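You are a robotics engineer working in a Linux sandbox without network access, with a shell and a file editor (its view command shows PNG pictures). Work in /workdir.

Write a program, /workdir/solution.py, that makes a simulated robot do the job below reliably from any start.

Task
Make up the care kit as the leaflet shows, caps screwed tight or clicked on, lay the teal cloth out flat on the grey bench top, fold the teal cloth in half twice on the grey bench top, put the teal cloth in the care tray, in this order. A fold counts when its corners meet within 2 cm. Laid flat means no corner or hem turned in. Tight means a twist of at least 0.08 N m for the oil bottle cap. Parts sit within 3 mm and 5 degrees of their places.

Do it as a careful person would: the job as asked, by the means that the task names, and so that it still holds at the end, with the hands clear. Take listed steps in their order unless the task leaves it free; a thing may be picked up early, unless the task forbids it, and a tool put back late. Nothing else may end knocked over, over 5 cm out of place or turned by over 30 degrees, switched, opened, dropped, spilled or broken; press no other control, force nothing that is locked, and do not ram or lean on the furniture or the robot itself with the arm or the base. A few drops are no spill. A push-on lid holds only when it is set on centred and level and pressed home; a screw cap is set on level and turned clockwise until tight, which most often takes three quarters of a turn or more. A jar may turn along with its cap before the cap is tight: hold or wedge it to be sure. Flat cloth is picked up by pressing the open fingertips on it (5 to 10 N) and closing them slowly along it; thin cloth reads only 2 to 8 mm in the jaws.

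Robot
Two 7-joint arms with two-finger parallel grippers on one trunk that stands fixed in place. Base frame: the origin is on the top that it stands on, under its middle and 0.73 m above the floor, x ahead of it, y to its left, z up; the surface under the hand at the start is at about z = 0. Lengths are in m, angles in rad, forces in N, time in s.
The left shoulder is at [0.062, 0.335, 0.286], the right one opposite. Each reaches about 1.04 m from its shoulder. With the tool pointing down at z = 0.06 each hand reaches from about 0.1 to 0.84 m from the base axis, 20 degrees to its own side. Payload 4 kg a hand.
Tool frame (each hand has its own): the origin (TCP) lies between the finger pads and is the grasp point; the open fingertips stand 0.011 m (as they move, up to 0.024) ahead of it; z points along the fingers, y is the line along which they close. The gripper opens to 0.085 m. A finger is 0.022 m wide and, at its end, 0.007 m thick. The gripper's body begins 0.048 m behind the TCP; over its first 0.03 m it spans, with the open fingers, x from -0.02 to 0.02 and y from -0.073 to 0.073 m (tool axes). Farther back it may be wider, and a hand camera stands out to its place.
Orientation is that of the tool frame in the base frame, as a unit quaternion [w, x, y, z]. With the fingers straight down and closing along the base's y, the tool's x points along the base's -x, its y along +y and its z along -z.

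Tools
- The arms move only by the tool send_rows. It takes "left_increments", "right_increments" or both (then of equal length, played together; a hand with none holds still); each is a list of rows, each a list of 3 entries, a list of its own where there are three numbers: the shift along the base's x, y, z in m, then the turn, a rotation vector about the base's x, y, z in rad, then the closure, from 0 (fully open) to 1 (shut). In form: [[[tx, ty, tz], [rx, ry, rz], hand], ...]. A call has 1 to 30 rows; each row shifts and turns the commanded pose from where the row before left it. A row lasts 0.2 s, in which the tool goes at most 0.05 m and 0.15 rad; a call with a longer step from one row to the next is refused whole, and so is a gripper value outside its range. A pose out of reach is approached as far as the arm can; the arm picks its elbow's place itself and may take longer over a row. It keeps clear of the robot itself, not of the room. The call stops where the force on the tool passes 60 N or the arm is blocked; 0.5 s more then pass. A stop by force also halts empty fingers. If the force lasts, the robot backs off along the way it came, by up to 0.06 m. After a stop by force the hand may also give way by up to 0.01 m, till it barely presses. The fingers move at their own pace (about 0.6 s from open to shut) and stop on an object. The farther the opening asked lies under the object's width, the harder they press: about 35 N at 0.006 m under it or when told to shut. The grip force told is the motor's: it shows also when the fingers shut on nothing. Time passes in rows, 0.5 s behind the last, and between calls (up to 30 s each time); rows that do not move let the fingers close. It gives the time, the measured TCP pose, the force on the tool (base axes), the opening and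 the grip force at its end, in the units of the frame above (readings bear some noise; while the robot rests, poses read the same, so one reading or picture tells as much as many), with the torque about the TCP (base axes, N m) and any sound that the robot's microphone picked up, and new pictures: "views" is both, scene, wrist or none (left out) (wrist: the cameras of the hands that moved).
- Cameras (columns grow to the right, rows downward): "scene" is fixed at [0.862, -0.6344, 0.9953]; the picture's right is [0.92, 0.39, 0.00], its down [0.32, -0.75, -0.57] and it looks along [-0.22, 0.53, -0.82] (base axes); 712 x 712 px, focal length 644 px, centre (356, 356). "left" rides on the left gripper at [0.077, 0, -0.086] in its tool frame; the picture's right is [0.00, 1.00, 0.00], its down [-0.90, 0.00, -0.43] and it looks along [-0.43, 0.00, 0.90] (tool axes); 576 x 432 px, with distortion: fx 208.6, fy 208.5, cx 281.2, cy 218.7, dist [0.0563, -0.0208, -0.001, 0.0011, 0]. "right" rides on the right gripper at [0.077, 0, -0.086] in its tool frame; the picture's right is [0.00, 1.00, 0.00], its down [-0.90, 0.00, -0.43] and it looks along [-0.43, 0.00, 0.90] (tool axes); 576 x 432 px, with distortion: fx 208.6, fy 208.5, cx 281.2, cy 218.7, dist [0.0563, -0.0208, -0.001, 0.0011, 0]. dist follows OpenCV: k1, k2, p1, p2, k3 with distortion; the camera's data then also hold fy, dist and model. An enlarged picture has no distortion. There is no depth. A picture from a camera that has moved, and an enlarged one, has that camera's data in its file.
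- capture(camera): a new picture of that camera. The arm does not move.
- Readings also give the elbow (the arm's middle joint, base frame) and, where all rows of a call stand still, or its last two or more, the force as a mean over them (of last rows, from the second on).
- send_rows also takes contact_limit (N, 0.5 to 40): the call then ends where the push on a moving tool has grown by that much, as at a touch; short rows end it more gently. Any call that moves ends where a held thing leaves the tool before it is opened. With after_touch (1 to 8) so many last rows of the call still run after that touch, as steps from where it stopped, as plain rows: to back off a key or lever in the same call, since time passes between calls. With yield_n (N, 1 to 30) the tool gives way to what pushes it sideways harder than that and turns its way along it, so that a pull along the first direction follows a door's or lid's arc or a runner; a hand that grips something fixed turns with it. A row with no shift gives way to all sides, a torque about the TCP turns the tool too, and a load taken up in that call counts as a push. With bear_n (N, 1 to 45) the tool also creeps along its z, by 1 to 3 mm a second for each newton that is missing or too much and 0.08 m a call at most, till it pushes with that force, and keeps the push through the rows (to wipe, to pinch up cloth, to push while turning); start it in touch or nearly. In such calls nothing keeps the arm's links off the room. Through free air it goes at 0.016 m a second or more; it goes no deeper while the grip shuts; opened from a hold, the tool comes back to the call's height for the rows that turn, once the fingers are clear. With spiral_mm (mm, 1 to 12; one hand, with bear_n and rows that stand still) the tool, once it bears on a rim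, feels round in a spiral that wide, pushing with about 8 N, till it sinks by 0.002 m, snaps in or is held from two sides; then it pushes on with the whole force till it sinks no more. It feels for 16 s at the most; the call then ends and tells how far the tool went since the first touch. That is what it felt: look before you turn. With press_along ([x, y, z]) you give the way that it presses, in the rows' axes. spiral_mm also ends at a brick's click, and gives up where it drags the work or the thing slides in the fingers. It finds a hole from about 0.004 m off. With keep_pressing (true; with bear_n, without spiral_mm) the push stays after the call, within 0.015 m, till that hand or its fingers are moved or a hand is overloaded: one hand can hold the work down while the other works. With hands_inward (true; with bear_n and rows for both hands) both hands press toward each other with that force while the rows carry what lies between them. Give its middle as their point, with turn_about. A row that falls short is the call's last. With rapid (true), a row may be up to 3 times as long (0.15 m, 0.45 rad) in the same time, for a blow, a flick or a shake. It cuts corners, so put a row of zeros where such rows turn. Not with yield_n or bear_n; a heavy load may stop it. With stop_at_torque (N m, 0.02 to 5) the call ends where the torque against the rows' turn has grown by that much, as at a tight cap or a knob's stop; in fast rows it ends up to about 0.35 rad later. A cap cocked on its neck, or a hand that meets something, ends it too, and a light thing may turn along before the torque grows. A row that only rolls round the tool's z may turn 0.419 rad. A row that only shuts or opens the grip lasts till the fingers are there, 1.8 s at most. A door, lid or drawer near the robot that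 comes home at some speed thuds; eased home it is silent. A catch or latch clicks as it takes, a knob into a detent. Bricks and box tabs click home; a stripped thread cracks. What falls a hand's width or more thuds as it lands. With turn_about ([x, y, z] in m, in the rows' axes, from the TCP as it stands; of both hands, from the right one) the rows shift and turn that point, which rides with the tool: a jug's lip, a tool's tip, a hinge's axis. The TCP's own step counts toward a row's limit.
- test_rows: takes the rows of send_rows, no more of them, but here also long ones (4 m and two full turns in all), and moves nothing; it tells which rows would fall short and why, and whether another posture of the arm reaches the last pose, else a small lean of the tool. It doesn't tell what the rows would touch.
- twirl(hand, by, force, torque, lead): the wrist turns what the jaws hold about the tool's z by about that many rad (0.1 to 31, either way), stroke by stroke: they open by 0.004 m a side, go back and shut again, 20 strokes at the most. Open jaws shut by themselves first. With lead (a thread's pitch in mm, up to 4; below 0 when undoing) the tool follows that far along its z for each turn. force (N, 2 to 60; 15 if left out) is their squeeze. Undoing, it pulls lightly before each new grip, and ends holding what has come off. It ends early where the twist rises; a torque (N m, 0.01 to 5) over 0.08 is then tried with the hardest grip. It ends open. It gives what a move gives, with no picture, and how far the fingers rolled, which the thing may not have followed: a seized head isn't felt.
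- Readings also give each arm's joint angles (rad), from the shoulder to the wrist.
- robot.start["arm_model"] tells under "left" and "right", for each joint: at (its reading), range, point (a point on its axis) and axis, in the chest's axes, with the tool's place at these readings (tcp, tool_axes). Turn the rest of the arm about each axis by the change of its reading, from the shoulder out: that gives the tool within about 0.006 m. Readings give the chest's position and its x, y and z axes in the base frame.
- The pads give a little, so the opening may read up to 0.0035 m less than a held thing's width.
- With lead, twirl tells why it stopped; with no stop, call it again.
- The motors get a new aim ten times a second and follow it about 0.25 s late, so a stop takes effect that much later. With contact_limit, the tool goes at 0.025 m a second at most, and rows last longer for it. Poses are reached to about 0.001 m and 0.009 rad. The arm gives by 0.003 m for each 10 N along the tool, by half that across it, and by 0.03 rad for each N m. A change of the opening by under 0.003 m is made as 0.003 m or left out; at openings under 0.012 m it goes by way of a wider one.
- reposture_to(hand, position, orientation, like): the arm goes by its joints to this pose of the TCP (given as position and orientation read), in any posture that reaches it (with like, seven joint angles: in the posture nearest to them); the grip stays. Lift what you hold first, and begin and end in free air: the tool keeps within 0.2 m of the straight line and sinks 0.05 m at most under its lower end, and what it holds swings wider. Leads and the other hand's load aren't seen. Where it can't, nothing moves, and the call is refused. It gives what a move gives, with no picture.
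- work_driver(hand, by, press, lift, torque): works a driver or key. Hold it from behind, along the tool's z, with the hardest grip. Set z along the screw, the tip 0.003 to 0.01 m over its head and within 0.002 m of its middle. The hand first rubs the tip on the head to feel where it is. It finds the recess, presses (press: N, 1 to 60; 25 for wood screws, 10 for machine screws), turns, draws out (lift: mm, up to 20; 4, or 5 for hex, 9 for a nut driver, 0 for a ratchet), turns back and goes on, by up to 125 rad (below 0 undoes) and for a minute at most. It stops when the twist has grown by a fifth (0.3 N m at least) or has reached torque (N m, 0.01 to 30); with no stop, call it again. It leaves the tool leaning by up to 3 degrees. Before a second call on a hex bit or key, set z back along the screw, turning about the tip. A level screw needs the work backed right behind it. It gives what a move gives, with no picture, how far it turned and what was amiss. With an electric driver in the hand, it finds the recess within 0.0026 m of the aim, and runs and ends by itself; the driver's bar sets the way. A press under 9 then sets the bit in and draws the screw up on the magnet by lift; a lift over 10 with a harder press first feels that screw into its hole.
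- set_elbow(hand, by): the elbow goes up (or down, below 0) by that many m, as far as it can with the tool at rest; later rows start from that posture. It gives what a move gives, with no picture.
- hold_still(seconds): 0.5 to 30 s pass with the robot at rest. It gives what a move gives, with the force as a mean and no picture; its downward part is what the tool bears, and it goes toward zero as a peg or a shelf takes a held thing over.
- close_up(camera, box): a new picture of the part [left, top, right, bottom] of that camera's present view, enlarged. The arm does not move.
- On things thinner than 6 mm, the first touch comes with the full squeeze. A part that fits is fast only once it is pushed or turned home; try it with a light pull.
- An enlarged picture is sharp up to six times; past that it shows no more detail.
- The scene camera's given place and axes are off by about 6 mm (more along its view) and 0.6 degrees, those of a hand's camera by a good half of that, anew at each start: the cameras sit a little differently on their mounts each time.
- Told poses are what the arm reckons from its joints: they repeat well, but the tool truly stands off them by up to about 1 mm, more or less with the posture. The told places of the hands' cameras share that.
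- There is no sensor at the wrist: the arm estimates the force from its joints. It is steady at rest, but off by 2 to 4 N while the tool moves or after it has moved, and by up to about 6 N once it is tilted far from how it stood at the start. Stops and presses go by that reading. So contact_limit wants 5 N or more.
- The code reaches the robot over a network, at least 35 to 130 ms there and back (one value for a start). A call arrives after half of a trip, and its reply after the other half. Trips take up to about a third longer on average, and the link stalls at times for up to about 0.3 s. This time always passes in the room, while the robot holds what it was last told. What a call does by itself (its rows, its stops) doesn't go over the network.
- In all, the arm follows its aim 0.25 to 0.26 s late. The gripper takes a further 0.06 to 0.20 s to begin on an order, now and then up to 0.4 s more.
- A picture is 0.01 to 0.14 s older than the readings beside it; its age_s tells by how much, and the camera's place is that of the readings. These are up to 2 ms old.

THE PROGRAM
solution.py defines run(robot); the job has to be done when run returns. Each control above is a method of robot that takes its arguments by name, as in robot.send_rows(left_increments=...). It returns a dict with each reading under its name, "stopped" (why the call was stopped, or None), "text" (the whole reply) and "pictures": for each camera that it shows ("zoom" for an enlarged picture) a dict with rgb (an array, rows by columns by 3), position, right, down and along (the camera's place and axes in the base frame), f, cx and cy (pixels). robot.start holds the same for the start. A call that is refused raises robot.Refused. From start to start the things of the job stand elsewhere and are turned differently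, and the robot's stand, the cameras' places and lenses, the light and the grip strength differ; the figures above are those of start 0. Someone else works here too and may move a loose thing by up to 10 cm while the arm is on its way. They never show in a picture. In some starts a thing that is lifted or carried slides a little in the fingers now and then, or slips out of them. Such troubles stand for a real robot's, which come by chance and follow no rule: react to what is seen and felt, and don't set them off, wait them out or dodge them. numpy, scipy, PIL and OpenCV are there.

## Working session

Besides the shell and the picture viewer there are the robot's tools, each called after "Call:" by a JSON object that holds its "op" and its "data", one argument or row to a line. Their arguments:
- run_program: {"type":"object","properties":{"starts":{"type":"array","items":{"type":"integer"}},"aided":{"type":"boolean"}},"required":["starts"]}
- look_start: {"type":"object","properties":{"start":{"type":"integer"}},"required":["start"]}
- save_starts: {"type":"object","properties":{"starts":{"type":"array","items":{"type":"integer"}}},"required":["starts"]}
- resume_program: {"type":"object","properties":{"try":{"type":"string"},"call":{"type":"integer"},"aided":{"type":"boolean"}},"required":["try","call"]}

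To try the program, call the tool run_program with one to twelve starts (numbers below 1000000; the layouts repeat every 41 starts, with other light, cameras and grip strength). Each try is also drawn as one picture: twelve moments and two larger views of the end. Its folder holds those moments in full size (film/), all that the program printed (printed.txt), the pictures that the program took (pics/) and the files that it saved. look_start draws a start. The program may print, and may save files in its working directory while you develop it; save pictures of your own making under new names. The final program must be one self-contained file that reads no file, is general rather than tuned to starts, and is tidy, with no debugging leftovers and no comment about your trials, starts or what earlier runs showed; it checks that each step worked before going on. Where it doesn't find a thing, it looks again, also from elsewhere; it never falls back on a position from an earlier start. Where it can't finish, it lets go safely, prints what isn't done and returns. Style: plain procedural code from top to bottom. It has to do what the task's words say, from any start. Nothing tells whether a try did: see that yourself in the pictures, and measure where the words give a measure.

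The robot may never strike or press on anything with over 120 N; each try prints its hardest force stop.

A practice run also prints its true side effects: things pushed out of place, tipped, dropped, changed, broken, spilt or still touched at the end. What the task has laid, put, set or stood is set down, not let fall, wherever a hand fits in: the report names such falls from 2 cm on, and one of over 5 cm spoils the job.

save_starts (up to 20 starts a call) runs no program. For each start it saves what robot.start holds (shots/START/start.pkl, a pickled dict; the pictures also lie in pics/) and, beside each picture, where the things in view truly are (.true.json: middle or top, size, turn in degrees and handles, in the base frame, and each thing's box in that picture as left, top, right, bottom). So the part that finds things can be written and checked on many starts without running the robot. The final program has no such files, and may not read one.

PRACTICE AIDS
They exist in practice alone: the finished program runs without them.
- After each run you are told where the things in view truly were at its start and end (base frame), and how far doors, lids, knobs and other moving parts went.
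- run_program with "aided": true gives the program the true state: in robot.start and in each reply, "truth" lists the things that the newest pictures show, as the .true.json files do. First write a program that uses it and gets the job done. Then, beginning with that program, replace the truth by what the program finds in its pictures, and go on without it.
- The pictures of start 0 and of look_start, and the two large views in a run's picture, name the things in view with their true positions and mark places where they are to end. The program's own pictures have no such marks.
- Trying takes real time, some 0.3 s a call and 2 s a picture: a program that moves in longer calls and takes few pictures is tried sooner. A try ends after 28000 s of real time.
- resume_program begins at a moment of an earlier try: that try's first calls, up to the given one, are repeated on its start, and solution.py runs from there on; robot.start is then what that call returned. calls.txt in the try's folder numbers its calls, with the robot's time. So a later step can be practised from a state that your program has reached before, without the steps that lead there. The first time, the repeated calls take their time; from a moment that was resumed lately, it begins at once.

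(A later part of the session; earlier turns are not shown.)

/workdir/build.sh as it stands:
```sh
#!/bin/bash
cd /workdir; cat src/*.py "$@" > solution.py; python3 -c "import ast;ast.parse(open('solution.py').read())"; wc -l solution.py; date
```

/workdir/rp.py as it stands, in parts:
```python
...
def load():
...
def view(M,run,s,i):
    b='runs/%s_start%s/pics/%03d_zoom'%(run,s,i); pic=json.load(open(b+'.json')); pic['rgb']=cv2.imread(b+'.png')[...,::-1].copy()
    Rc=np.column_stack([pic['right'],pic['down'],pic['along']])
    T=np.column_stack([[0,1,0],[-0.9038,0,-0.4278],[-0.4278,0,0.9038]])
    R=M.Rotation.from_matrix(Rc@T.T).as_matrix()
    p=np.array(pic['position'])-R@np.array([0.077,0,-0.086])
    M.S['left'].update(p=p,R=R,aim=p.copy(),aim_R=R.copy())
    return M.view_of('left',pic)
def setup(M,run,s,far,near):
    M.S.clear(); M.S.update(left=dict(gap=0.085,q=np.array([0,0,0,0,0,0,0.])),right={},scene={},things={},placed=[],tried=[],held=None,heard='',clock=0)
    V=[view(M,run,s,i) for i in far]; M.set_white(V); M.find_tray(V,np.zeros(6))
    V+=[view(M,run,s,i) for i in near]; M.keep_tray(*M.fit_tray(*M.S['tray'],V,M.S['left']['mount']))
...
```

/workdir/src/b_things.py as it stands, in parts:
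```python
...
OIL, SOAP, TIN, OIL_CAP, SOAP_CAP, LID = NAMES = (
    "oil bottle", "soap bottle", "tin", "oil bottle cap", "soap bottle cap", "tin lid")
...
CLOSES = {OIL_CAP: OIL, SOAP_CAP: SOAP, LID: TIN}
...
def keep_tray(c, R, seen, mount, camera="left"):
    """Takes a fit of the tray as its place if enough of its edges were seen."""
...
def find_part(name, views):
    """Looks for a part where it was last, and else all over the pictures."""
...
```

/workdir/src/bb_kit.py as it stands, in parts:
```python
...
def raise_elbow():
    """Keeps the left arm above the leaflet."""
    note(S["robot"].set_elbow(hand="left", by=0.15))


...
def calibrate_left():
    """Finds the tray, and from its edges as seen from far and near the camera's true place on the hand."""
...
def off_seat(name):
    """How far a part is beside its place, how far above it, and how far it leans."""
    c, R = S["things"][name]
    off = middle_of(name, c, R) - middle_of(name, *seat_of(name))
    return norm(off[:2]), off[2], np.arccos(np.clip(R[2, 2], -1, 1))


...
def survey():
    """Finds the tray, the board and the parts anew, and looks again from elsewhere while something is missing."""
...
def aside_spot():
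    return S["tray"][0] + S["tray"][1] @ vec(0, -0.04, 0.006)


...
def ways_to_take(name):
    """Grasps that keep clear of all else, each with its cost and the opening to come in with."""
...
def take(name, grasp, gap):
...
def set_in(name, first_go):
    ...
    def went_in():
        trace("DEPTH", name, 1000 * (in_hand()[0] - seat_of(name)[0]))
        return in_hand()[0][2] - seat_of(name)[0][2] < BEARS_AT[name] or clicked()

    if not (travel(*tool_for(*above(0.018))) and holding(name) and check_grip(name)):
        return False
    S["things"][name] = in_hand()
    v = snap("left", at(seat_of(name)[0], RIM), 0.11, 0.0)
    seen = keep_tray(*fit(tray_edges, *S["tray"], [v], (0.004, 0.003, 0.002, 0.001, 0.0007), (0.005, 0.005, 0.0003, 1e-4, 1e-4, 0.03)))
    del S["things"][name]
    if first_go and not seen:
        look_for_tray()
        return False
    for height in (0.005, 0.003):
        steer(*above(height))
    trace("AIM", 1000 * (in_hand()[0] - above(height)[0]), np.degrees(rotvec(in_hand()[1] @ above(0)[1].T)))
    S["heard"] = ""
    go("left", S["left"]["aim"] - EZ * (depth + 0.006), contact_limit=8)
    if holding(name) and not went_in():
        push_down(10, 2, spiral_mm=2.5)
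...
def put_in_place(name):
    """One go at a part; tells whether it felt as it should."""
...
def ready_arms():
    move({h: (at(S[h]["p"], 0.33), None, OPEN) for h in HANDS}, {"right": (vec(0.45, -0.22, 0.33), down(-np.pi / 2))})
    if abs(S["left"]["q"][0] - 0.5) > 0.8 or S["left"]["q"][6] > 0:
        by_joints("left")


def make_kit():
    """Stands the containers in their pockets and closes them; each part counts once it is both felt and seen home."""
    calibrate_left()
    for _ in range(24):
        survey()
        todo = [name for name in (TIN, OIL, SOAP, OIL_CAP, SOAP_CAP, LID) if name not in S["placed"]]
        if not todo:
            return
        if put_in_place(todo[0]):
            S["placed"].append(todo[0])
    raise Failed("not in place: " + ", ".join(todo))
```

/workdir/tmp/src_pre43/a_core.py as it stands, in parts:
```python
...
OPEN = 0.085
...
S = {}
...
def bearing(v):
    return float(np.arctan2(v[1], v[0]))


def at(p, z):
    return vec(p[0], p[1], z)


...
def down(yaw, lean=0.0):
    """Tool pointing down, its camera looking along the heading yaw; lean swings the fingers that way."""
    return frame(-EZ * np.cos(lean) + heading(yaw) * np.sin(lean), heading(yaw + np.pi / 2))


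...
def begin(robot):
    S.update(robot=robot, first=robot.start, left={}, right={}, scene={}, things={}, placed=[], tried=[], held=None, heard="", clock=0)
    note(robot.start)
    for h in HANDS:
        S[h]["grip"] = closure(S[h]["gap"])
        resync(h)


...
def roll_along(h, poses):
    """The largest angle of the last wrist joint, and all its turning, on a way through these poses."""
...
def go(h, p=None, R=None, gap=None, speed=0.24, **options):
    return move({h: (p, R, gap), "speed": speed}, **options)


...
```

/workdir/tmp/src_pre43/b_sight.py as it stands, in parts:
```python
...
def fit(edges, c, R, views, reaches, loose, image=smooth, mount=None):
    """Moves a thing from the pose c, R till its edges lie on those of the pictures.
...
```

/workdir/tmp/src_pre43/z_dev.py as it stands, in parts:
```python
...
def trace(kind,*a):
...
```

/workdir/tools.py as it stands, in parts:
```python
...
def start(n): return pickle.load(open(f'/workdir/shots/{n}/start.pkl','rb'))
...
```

```bash
cd /workdir; python3 - <<'E'
def sub(f,a,b):
    s=open(f).read(); assert s.count(a)==1,(f,a,s.count(a)); open(f,'w').write(s.replace(a,b))
K='src/bb_kit.py'
sub(K,'''    seen = keep_tray(*fit(tray_edges, *S["tray"], [v], (0.004, 0.003, 0.002, 0.001, 0.0007), (0.005, 0.005, 0.0003, 1e-4, 1e-4, 0.03)))
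    del S["things"][name]
    if first_go and not seen:
''','''    tray = fit(tray_edges, *S["tray"], [v], (0.004, 0.003, 0.002, 0.001, 0.0007), (0.005, 0.005, 0.0003, 1e-4, 1e-4, 0.03))
    keep_tray(*tray)
    del S["things"][name]
    if first_go and tray[2] < 0.35:
''')
sub(K,'for _ in range(24):\n        survey()','for _ in range(40):\n        survey()')
E
cat > rplid.py <<'E'
from rp import *
import sys,os
M=load(); S=M.S
for s in sys.argv[1:]:
    M.trace=lambda *a:None
    ids=sorted(int(os.path.basename(f)[:-9]) for f in glob.glob('runs/042_start%s/pics/*_zoom.png'%s))
    setup(M,'042',s,ids[:4],ids[4:7]); out=[]
    M.trace=lambda k,*a: out.append(round(float(a[1]),2)) if k=='MOUTH' else None
    far=[i for i in ids if i<200 and view(M,'042',s,i)['p'][2]>0.37][4:]
    for k in range(0,len(far)-3,4):
        M.find_part(M.LID,[view(M,'042',s,i) for i in far[k:k+4]]); out.append('up' if M.LID in S['things'] and S['things'][M.LID][1][2,2]>0.9 else 'NOT')
    print(s,'yaw %.2f'%M.bearing(S['tray'][1][:,0]),out,flush=True)
E
python3 rplid.py 176 30 31 32 33 34 & python3 rplid.py 35 36 37 38 39 40; wait
```

```text
176 yaw -1.48 [-0.61, 'up', -0.61, 'up', -0.61, 'up', -0.62, 'up', -0.61, 'up', -0.61, 'up']
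35 yaw -0.23 [-0.6, 'up', -0.62, 'up', -0.61, 'up', -0.61, 'up', -0.61, 'up', -0.61, 'up', -0.61, 'up']
30 yaw 1.61 [-0.59, 'up', -0.59, 'up', -0.59, 'up', -0.6, 'up', -0.59, 'up', -0.58, 'up']
36 yaw 1.60 [-0.59, 'up', -0.6, 'up', -0.6, 'up', -0.59, 'up', -0.59, 'up', -0.59, 'up']
37 yaw 1.44 [-0.55, 'up', -0.55, 'up', -0.54, 'up', -0.54, 'up', -0.54, 'up', -0.53, 'up']
31 yaw 1.48 [-0.59, 'up', -0.58, 'up', -0.59, 'up', -0.6, 'up', -0.6, 'up', -0.6, 'up', -0.6, 'up']
32 yaw 0.11 [-0.59, 'up', -0.59, 'up', -0.59, 'up', -0.59, 'up', -0.59, 'up', -0.59, 'up']
38 yaw 1.58 [-0.58, 'up', -0.59, 'up', -0.59, 'up', -0.59, 'up', -0.59, 'up', -0.59, 'up']
39 yaw 1.53 [-0.59, 'up', -0.57, 'up', -0.58, 'up', -0.59, 'up', -0.59, 'up', -0.58, 'up']
33 yaw 1.48 [-0.55, 'up', -0.54, 'up', -0.55, 'up', -0.55, 'up', -0.56, 'up', -0.54, 'up']
40 yaw 1.29 [-0.58, 'up', -0.58, 'up', -0.58, 'up', -0.58, 'up', -0.58, 'up', -0.58, 'up']
34 yaw 1.56 [-0.51, 'up', -0.51, 'up', -0.51, 'up', -0.5, 'up', -0.51, 'up', -0.5, 'up']
```

```bash
cd /workdir; sed -n 175,386p src/d_fold.py
```

```text
        points = take_corners(corners[1], rolls, thickness)
        if points is not None:
            return *corners, points
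        P, ahead = look_at_cloth(corners[1].mean(0) - EX * lengths.mean() / 2), EX
        show(P, [], "missed")
    return None


def carry(legs):
    """Plays legs with the cloth in both hands, and tells whether they still have it."""
    return done(move(*legs)) and all(map(holds, HANDS))


def near_corners(near):
    """The corners that still lie on the bench, as the left hand sees them in the middle of a fold; the scoop draws them along."""
    P = outline(snap("left", near.mean(0), np.ptp(near[:, 1]) / 2 + 0.05, 0.0), near.mean(0), 0.003)
    if P is None:
        return near
    outs = (SIDES * EY - EX) / np.sqrt(2)
    seen = np.array([P[np.argmax(P @ out - (np.linalg.norm(P - p, axis=1) > 0.04))] + 0.002 * out for p, out in zip(near, outs)])
    trace("NEAR", seen, seen - near)
    return np.where(np.linalg.norm(seen - near, axis=1, keepdims=True) < 0.025, seen, near)


def look_at_corner(corner, out):
    """An enlarged picture of a corner of the cloth, from above and a little outside it."""
    h = "right" if corner[1] < -0.17 else "left"
    R = down(np.pi / 2 if h == "right" else -np.pi)
    p = hand_for_eye(at(corner + 0.06 * out, 0.27), R)
    if h == "right":
        go("left", vec(0.45, 0.15, 0.3))
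    go(h, p, leaned(h, p, R, span=0.68))
    v = snap(h, corner - 0.018 * out, 0.045)
    if h == "right":
        go(h, *RIGHT_REST)
    return v


def sharp_lines(light, cloth):
    """Where a picture of cloth has lines too sharp and too long for its weave or its shading."""
    steep = np.hypot(*[ndimage.gaussian_filter(light, 2, order) - ndimage.gaussian_filter(light, 6, order)
                       for order in ((1, 0), (0, 1))])
    limit = max(0.004, 4 * np.median(steep[cloth]))
    lines, count = ndimage.label(steep > 0.6 * limit)
    kept = (ndimage.maximum(steep, lines, np.arange(count + 1)) > limit) & (np.bincount(lines.ravel()) > 60)
    return kept[lines]


def fanning(v, corner, out):
    """How far the layers' corners lie apart: that of the top layer, which its hems fence in, and those in the outline."""
    centre, pitch = corner - 0.018 * out, 0.00025
    rgb, seen = plan_view(v, centre, 0.05, corner[2], pitch, v["rgb"].astype(np.float32))
    if seen.mean() < 0.3:
        return np.inf
    places = (np.stack([*np.indices(seen.shape), 0 * seen], -1) + vec(0.5, 0.5, 0)) * pitch + centre - vec(0.05, 0.05, 0)
    red, green, _ = cv2.split(np.log(cv2.GaussianBlur(rgb, (0, 0), 2) + 1))
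    cloth = ndimage.binary_fill_holes(seen & (red - green < np.percentile((red - green)[seen], (10, 90)) @ (0.55, 0.45)))
    plain = ndimage.distance_transform_edt(cloth & ~sharp_lines(np.log(rgb[..., 1] + 4), ndimage.binary_erosion(cloth, iterations=20)))
    patches, _ = ndimage.label(plain * pitch > 0.003)
    inner = patches[(np.linalg.norm(places - corner + 0.05 * out, axis=2) < 0.02) & (patches > 0)]
    if not len(inner):
        return np.inf
    top = places[patches == np.bincount(inner).argmax()]
    rim = max(cv2.findContours(cloth.astype(np.uint8), cv2.RETR_EXTERNAL, cv2.CHAIN_APPROX_NONE)[0], key=cv2.contourArea)[:, 0]
    P = places[rim[:, 1], rim[:, 0]]
    turn = turning(P, 12) * np.sign(spread(P)) * ndimage.binary_erosion(seen, iterations=14)[rim[:, 1], rim[:, 0]]
    pointed = (turn == ndimage.maximum_filter1d(turn, 25, mode="wrap")) & (turn > 0.9) & (np.linalg.norm(P - corner, axis=1) < 0.04)
    corners = np.vstack([P[pointed], P[np.argmax(P @ out)], top[np.argmax(top @ out)] + 0.0056 * out])
    trace("fan", v, corner, out)
    return np.linalg.norm(corners[:, None] - corners, axis=2).max()


def is_oblong(P, length, slack):
    """Whether the outline is a clean oblong of this length and half the cloth's width."""
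    K, stray = four_sides(P)
    over = np.sort(sides_of(K)) - (CLOTH / 2, CLOTH / 2, length, length)
    trace("FOLDED", spread(P), over, stray)
    return -0.02 - slack < over.min() and over.max() < 0.0095 + slack and stray < 0.013 + slack


def fanned(P, loose, z, slack):
    """Those of the corners nearest the points loose at which the layers don't meet, each with the way out from it."""
    K, found = four_sides(P)[0], []
    for p in loose:
        k = np.argmin(np.linalg.norm(K - p, axis=1))
        corner, out = at(K[k], z), unit(unit(K[k] - K[k - 1]) + unit(K[k] - K[k - 3]))
        fan = fanning(look_at_corner(corner, out), corner, out)
        trace("FAN", fan)
        if fan > 0.015 + slack:
            found.append((corner, out))
    return found


def neatened(loose, layers, slack):
    """The outline of the cloth just folded into so many layers, or None unless its corners meet, after a brush if need be."""
    for brushed in (False, True):
        P = look_at_cloth()
        show(P, [], "fold%d" % (layers // 2))
        if not is_oblong(P, 2 * CLOTH / layers, slack):
            break
        corners = fanned(P, loose, 0.003, slack)
        if not corners:
            return P
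        if not brushed:
            for corner, out in corners:
                brush(corner, out, 0.048, 0.002 + 0.0017 * layers)
    return None


def fold(P, ahead, layers, slack):
    """Folds the side that faces ahead over onto the opposite one; gives the outline then, or None unless the corners meet."""
    taken = at_the_corners(P, ahead, layers, ROLLS)
    if not taken:
        return None
    near, far, first = taken
    offset = (far - first) * (1, -1, 0) + ((0.008, 0.006, 0.013), (0.0065, 0.0025, 0.015))[layers - 1] - 0.001 * EY * SIDES
    over, out = folding(first, near + offset, layers)
    trace("FOLD", first, near + offset, [room(np.vstack(points_of(h, over + out)), ["bench"]) for h in HANDS])
    if carry(over[:4] + [{"rows": 2}]):
        drawn_by = near_corners(near) - near
        near = near + drawn_by
        trace("stage", "hang", (first + near).mean(0) / 2 + 0.05 * EZ, 0.2)
        over, out = folding(first + EX * max(drawn_by[:, 0].mean(), 0), near + offset, layers)
    if not done(move(*over[4:])):
        move(over[-1], contact_limit=15)
    trace("stage", "laid", near.mean(0) + 0.05 * EX, 0.2)
    move(*out)
    S.update(trailing=-EX, loose=-EX - EY)
    return neatened(near[layers - 1:], 2 * layers, slack)


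def ways_in(reach, half):
    """Legs that lay the folded cloth, which hangs so far from the hands, into the tray's compartment; the easiest first."""
    (c, R), ways = S["tray"], []
    path = ((reach - 0.04, reach + 0.11, 1.45, 0.0), (reach + 0.006, reach + 0.035, 1.45, 0.0),
            (reach - 0.015, reach - 0.02, 1.2, 0.0), (0.045, 0.04, 0.8, 0.0), (0.012, 0.012, 0.45, 0.0), (0, 0, 0.3, 0.0),
            (0, 0, 0.3, 0.03))
    for way, shy, *slants in itertools.product((R[:, 0], R[:, 1], -R[:, 0], -R[:, 1]), (0, 0.012), *[(0.65, 0.55, 0.42, 0.3)] * 2):
        if -2.1 < bearing(way) < 1.2:
            ends = c + R @ vec(0, -0.036 - shy, 0.02) + (reach - CLOTH / 4 - 0.004) * way + half * SIDES * np.cross(EZ, way)
            legs = [hanging(ends - back * way + z * EZ, np.maximum(slants, 0.55 * roll), roll, gap, way)
                    for back, z, roll, gap in path]
            hands = [points_of(h, legs[1:]) for h in HANDS]
            apart = np.linalg.norm(hands[0][2:, :, None] - hands[1][[2, 3, 4, 4], None], axis=3).min()
            clear, span = room(np.vstack(hands).reshape(-1, 3)), max(arm_span(h, *legs[-1][h][:2]) for h in HANDS)
            cost = sum(abs(legs[-1][h][1][:, 2] @ way) for h in HANDS) + 0.5 * abs(bearing(way)) - sum(slants) + 80 * shy
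            ways.append((cost + 500 * max(0, 0.003 - clear) + 200 * max(0, 0.012 - apart) + 50 * max(0, span - 0.69), legs[:-1]))
            trace("way", ways[-1][0], slants, bearing(way), shy, clear, apart)
    trace("waysin")
    return [legs for _, legs in sorted(ways, key=lambda way: way[0])]


def hanging(points, slant, roll, gap=0.0, way=EX):
    """As both, with the hands a little closer the more the cloth hangs from them, so that they don't pull against each other."""
    return both(points - 0.003 * np.sin(roll - 0.3) * SIDES * np.cross(EZ, way), slant, roll, gap, 0.14, way)


def withdraw(h):
    """Raises a hand's upper finger, draws the hand back along its fingers and lifts it."""
    R = S[h]["aim_R"]
    p = S[h]["aim"] + 0.015 * np.sign(R[2, 1]) * R[:, 1]
    out, up = p - 0.04 * R[:, 2], p - 0.05 * R[:, 2] + 0.1 * EZ
    move({h: (p, None, 0.03)}, {"rows": 3}, {h: (out, leaned(h, out, R, span=0.7)), "speed": 0.06}, {h: (up, leaned(h, up, R))})


def stow(slack):
    """Lifts the folded cloth by two corners, one of them with all its loose ends, and lays it into the tray; checks it there."""
    look_for_tray()
    taken = at_the_corners(look_at_cloth(), -EY, 4, 0, vec(0.0018, 0.00265) - 0.1 * slack)
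    if not taken:
        return False
    near, _, first = taken
    rise = (0.02, 0.035, 0.7, 0.8), (0.08, 0.11, 0.8, 1.3), (0.11, 0.18, 0.8, 1.45), (0.13, 0.25, 0.8, 1.45)
    lift = [hanging(first - back * EX + z * EZ, slant, roll) for back, z, slant, roll in rise]
    options = ways_in((first - near)[:, 0].mean(), norm(first[0] - first[1]) / 2 - 0.002)
    legs = next((legs for legs in options[:6] if reachable(*lift[1::2], *legs[1::2])), options[0])
    if not (carry(lift) and carry(legs[:2] + [{"rows": 3}])):
        any(done(move(lift[-1], lift[1], both(first - 0.2 * EX + 0.015 * EZ, SLANT, ROLL))) for _ in range(3))
        for h in HANDS:
            withdraw(h)
        return False
    trace("stage", "hang", S["tray"][0] + 0.07 * EZ, 0.18)
    if not done(move(*legs[2:])):
        move(legs[-1], contact_limit=10)
    trace("stage", "laid", S["tray"][0], 0.16)
    loose = at(tips("right"), 0)
    for h in HANDS:
        withdraw(h)
    P = look_at_cloth(loose + 0.5 * (S["tray"][0] - loose), 0.012)
    S["loose"] = loose - P.mean(0)
    show(P, [], "end")
    inside = all(map(in_compartment, 0.92 * P[::10] + 0.08 * P.mean(0)))
    return inside and is_oblong(P, CLOTH / 2, slack + 0.001) and not fanned(P, [loose], 0.012, slack + 0.001)


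def put_cloth_away():
    """Lays the cloth flat, folds it twice and stows it; begins anew where a step comes out amiss.

    The checks keep some room inside the 2 cm that a fold may be off; slack gives that up as the time runs out.
    """
    S["trailing"], again = EY, False
    while S["clock"] < TIME_ALLOWED:
        if again:
            peel()
        P = open_cloth(2 if again else 6)
        show(P, [], "flat")
        slack, again = float(np.interp(S["clock"] / TIME_ALLOWED, (0.5, 1), (0, 0.005))), True
        P = fold(P, EX, 1, slack)
        P = None if P is None else fold(P, -EY, 2, slack)
        if P is not None and stow(slack):
            return
    raise Failed("the cloth does not lie neatly folded in the tray")
```

```bash
cd /workdir; python3 - <<'E'
import glob,json
out={}
for f in glob.glob('shots/*/pics/*scene*.true.json'):
    s=int(f.split('/')[1]); d=json.load(open(f)); d=d if isinstance(d,list) else d.get('things',d)
    for t in d:
        if isinstance(t,dict) and t.get('name')=='care tray' and 'yaw' in t: out[s]=round(t['yaw'])
print(sorted(out.items()))
E
cat > exp_flip.py <<'E'


def run(robot):
    begin(robot); trace('begin',robot)
    sid=S['sid']; rng=np.random.default_rng(int(1e4*robot.start['left_position'][0]))
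    try:
        ready_arms(); calibrate_left()
        cap = sid in CAP_STARTS or (sid<0 and bearing(S['tray'][1][:,0])<0)
        order=(SOAP,OIL,SOAP_CAP) if cap else (TIN,SOAP,LID)
        flips=2
        for _ in range(24):
            if time.time()-T0>1000: log('WALL'); break
            survey()
            todo=[n for n in order if n not in S['placed']]
            log('TODO',todo,time.time()-T0)
            if not todo: log('ALLHOME'); break
            name=todo[0]
            if name in CLOSES and flips and S['things'][name][1][2,2]>0.9 and off_seat(name)[0]>0.02:
                c,R=S['things'][name]
                ways=[w for w in ways_to_take(name) if -0.7<w[1][1][2,2]<-0.6 and (R@w[1][1])[2,0]>0]
                ways=[w for w in ways if roll_along('left',[(c+R@w[1][0],R@w[1][1])])[0]<2.9]
                if not ways: flips=0; log('NOFLIP'); continue
                if take(name,ways[0][1],ways[0][2]):
                    flips-=1
                    where=aside_spot()
                    go('left',at(S['left']['p'],.2))
                    yaw=-np.pi/2 if bearing(S['tray'][1][:,0])>-1 else -np.pi/2
                    go('left',at(where,.2),down(yaw)); raise_elbow(); go('left',at(where,.15),down(yaw,-1.12 if not cap else -1.25))
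                    go('left',at(where,.05 if not cap else .06),contact_limit=6)
                    go('left',gap=OPEN); S['held']=None; log('DROPPED',name,where)
                    go('left',at(where,.16)-0.04*S['left']['R'][:,2]); go('left',at(where,.25),down(yaw))
                continue
            if name in CLOSES and S['things'][name][1][2,2]<0.9: flips=0
            if put_in_place(name): S['placed'].append(name)
    except (Failed, robot.Refused) as f:
        log('FAILED',f)
    trace('finish')
E
```

```text
[(0, 82), (1, 3), (2, 91), (3, 98), (4, 79), (5, 101), (6, 81), (7, 90), (8, 31), (9, 91), (10, 63), (11, 89), (12, -85), (13, -6), (14, 92), (15, 88), (16, 95), (17, 91), (18, 85), (19, 68), (20, 94), (21, 91), (22, 93), (23, 91), (24, 85), (25, 91), (26, 111), (27, 91), (28, 88), (29, 8)]
```

```bash
cd /workdir; sed -i '1a CAP_STARTS=(29,8,3,19)' exp_flip.py; ./build.sh exp_flip.py
```

```text
2372 solution.py
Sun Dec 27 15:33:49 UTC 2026
```

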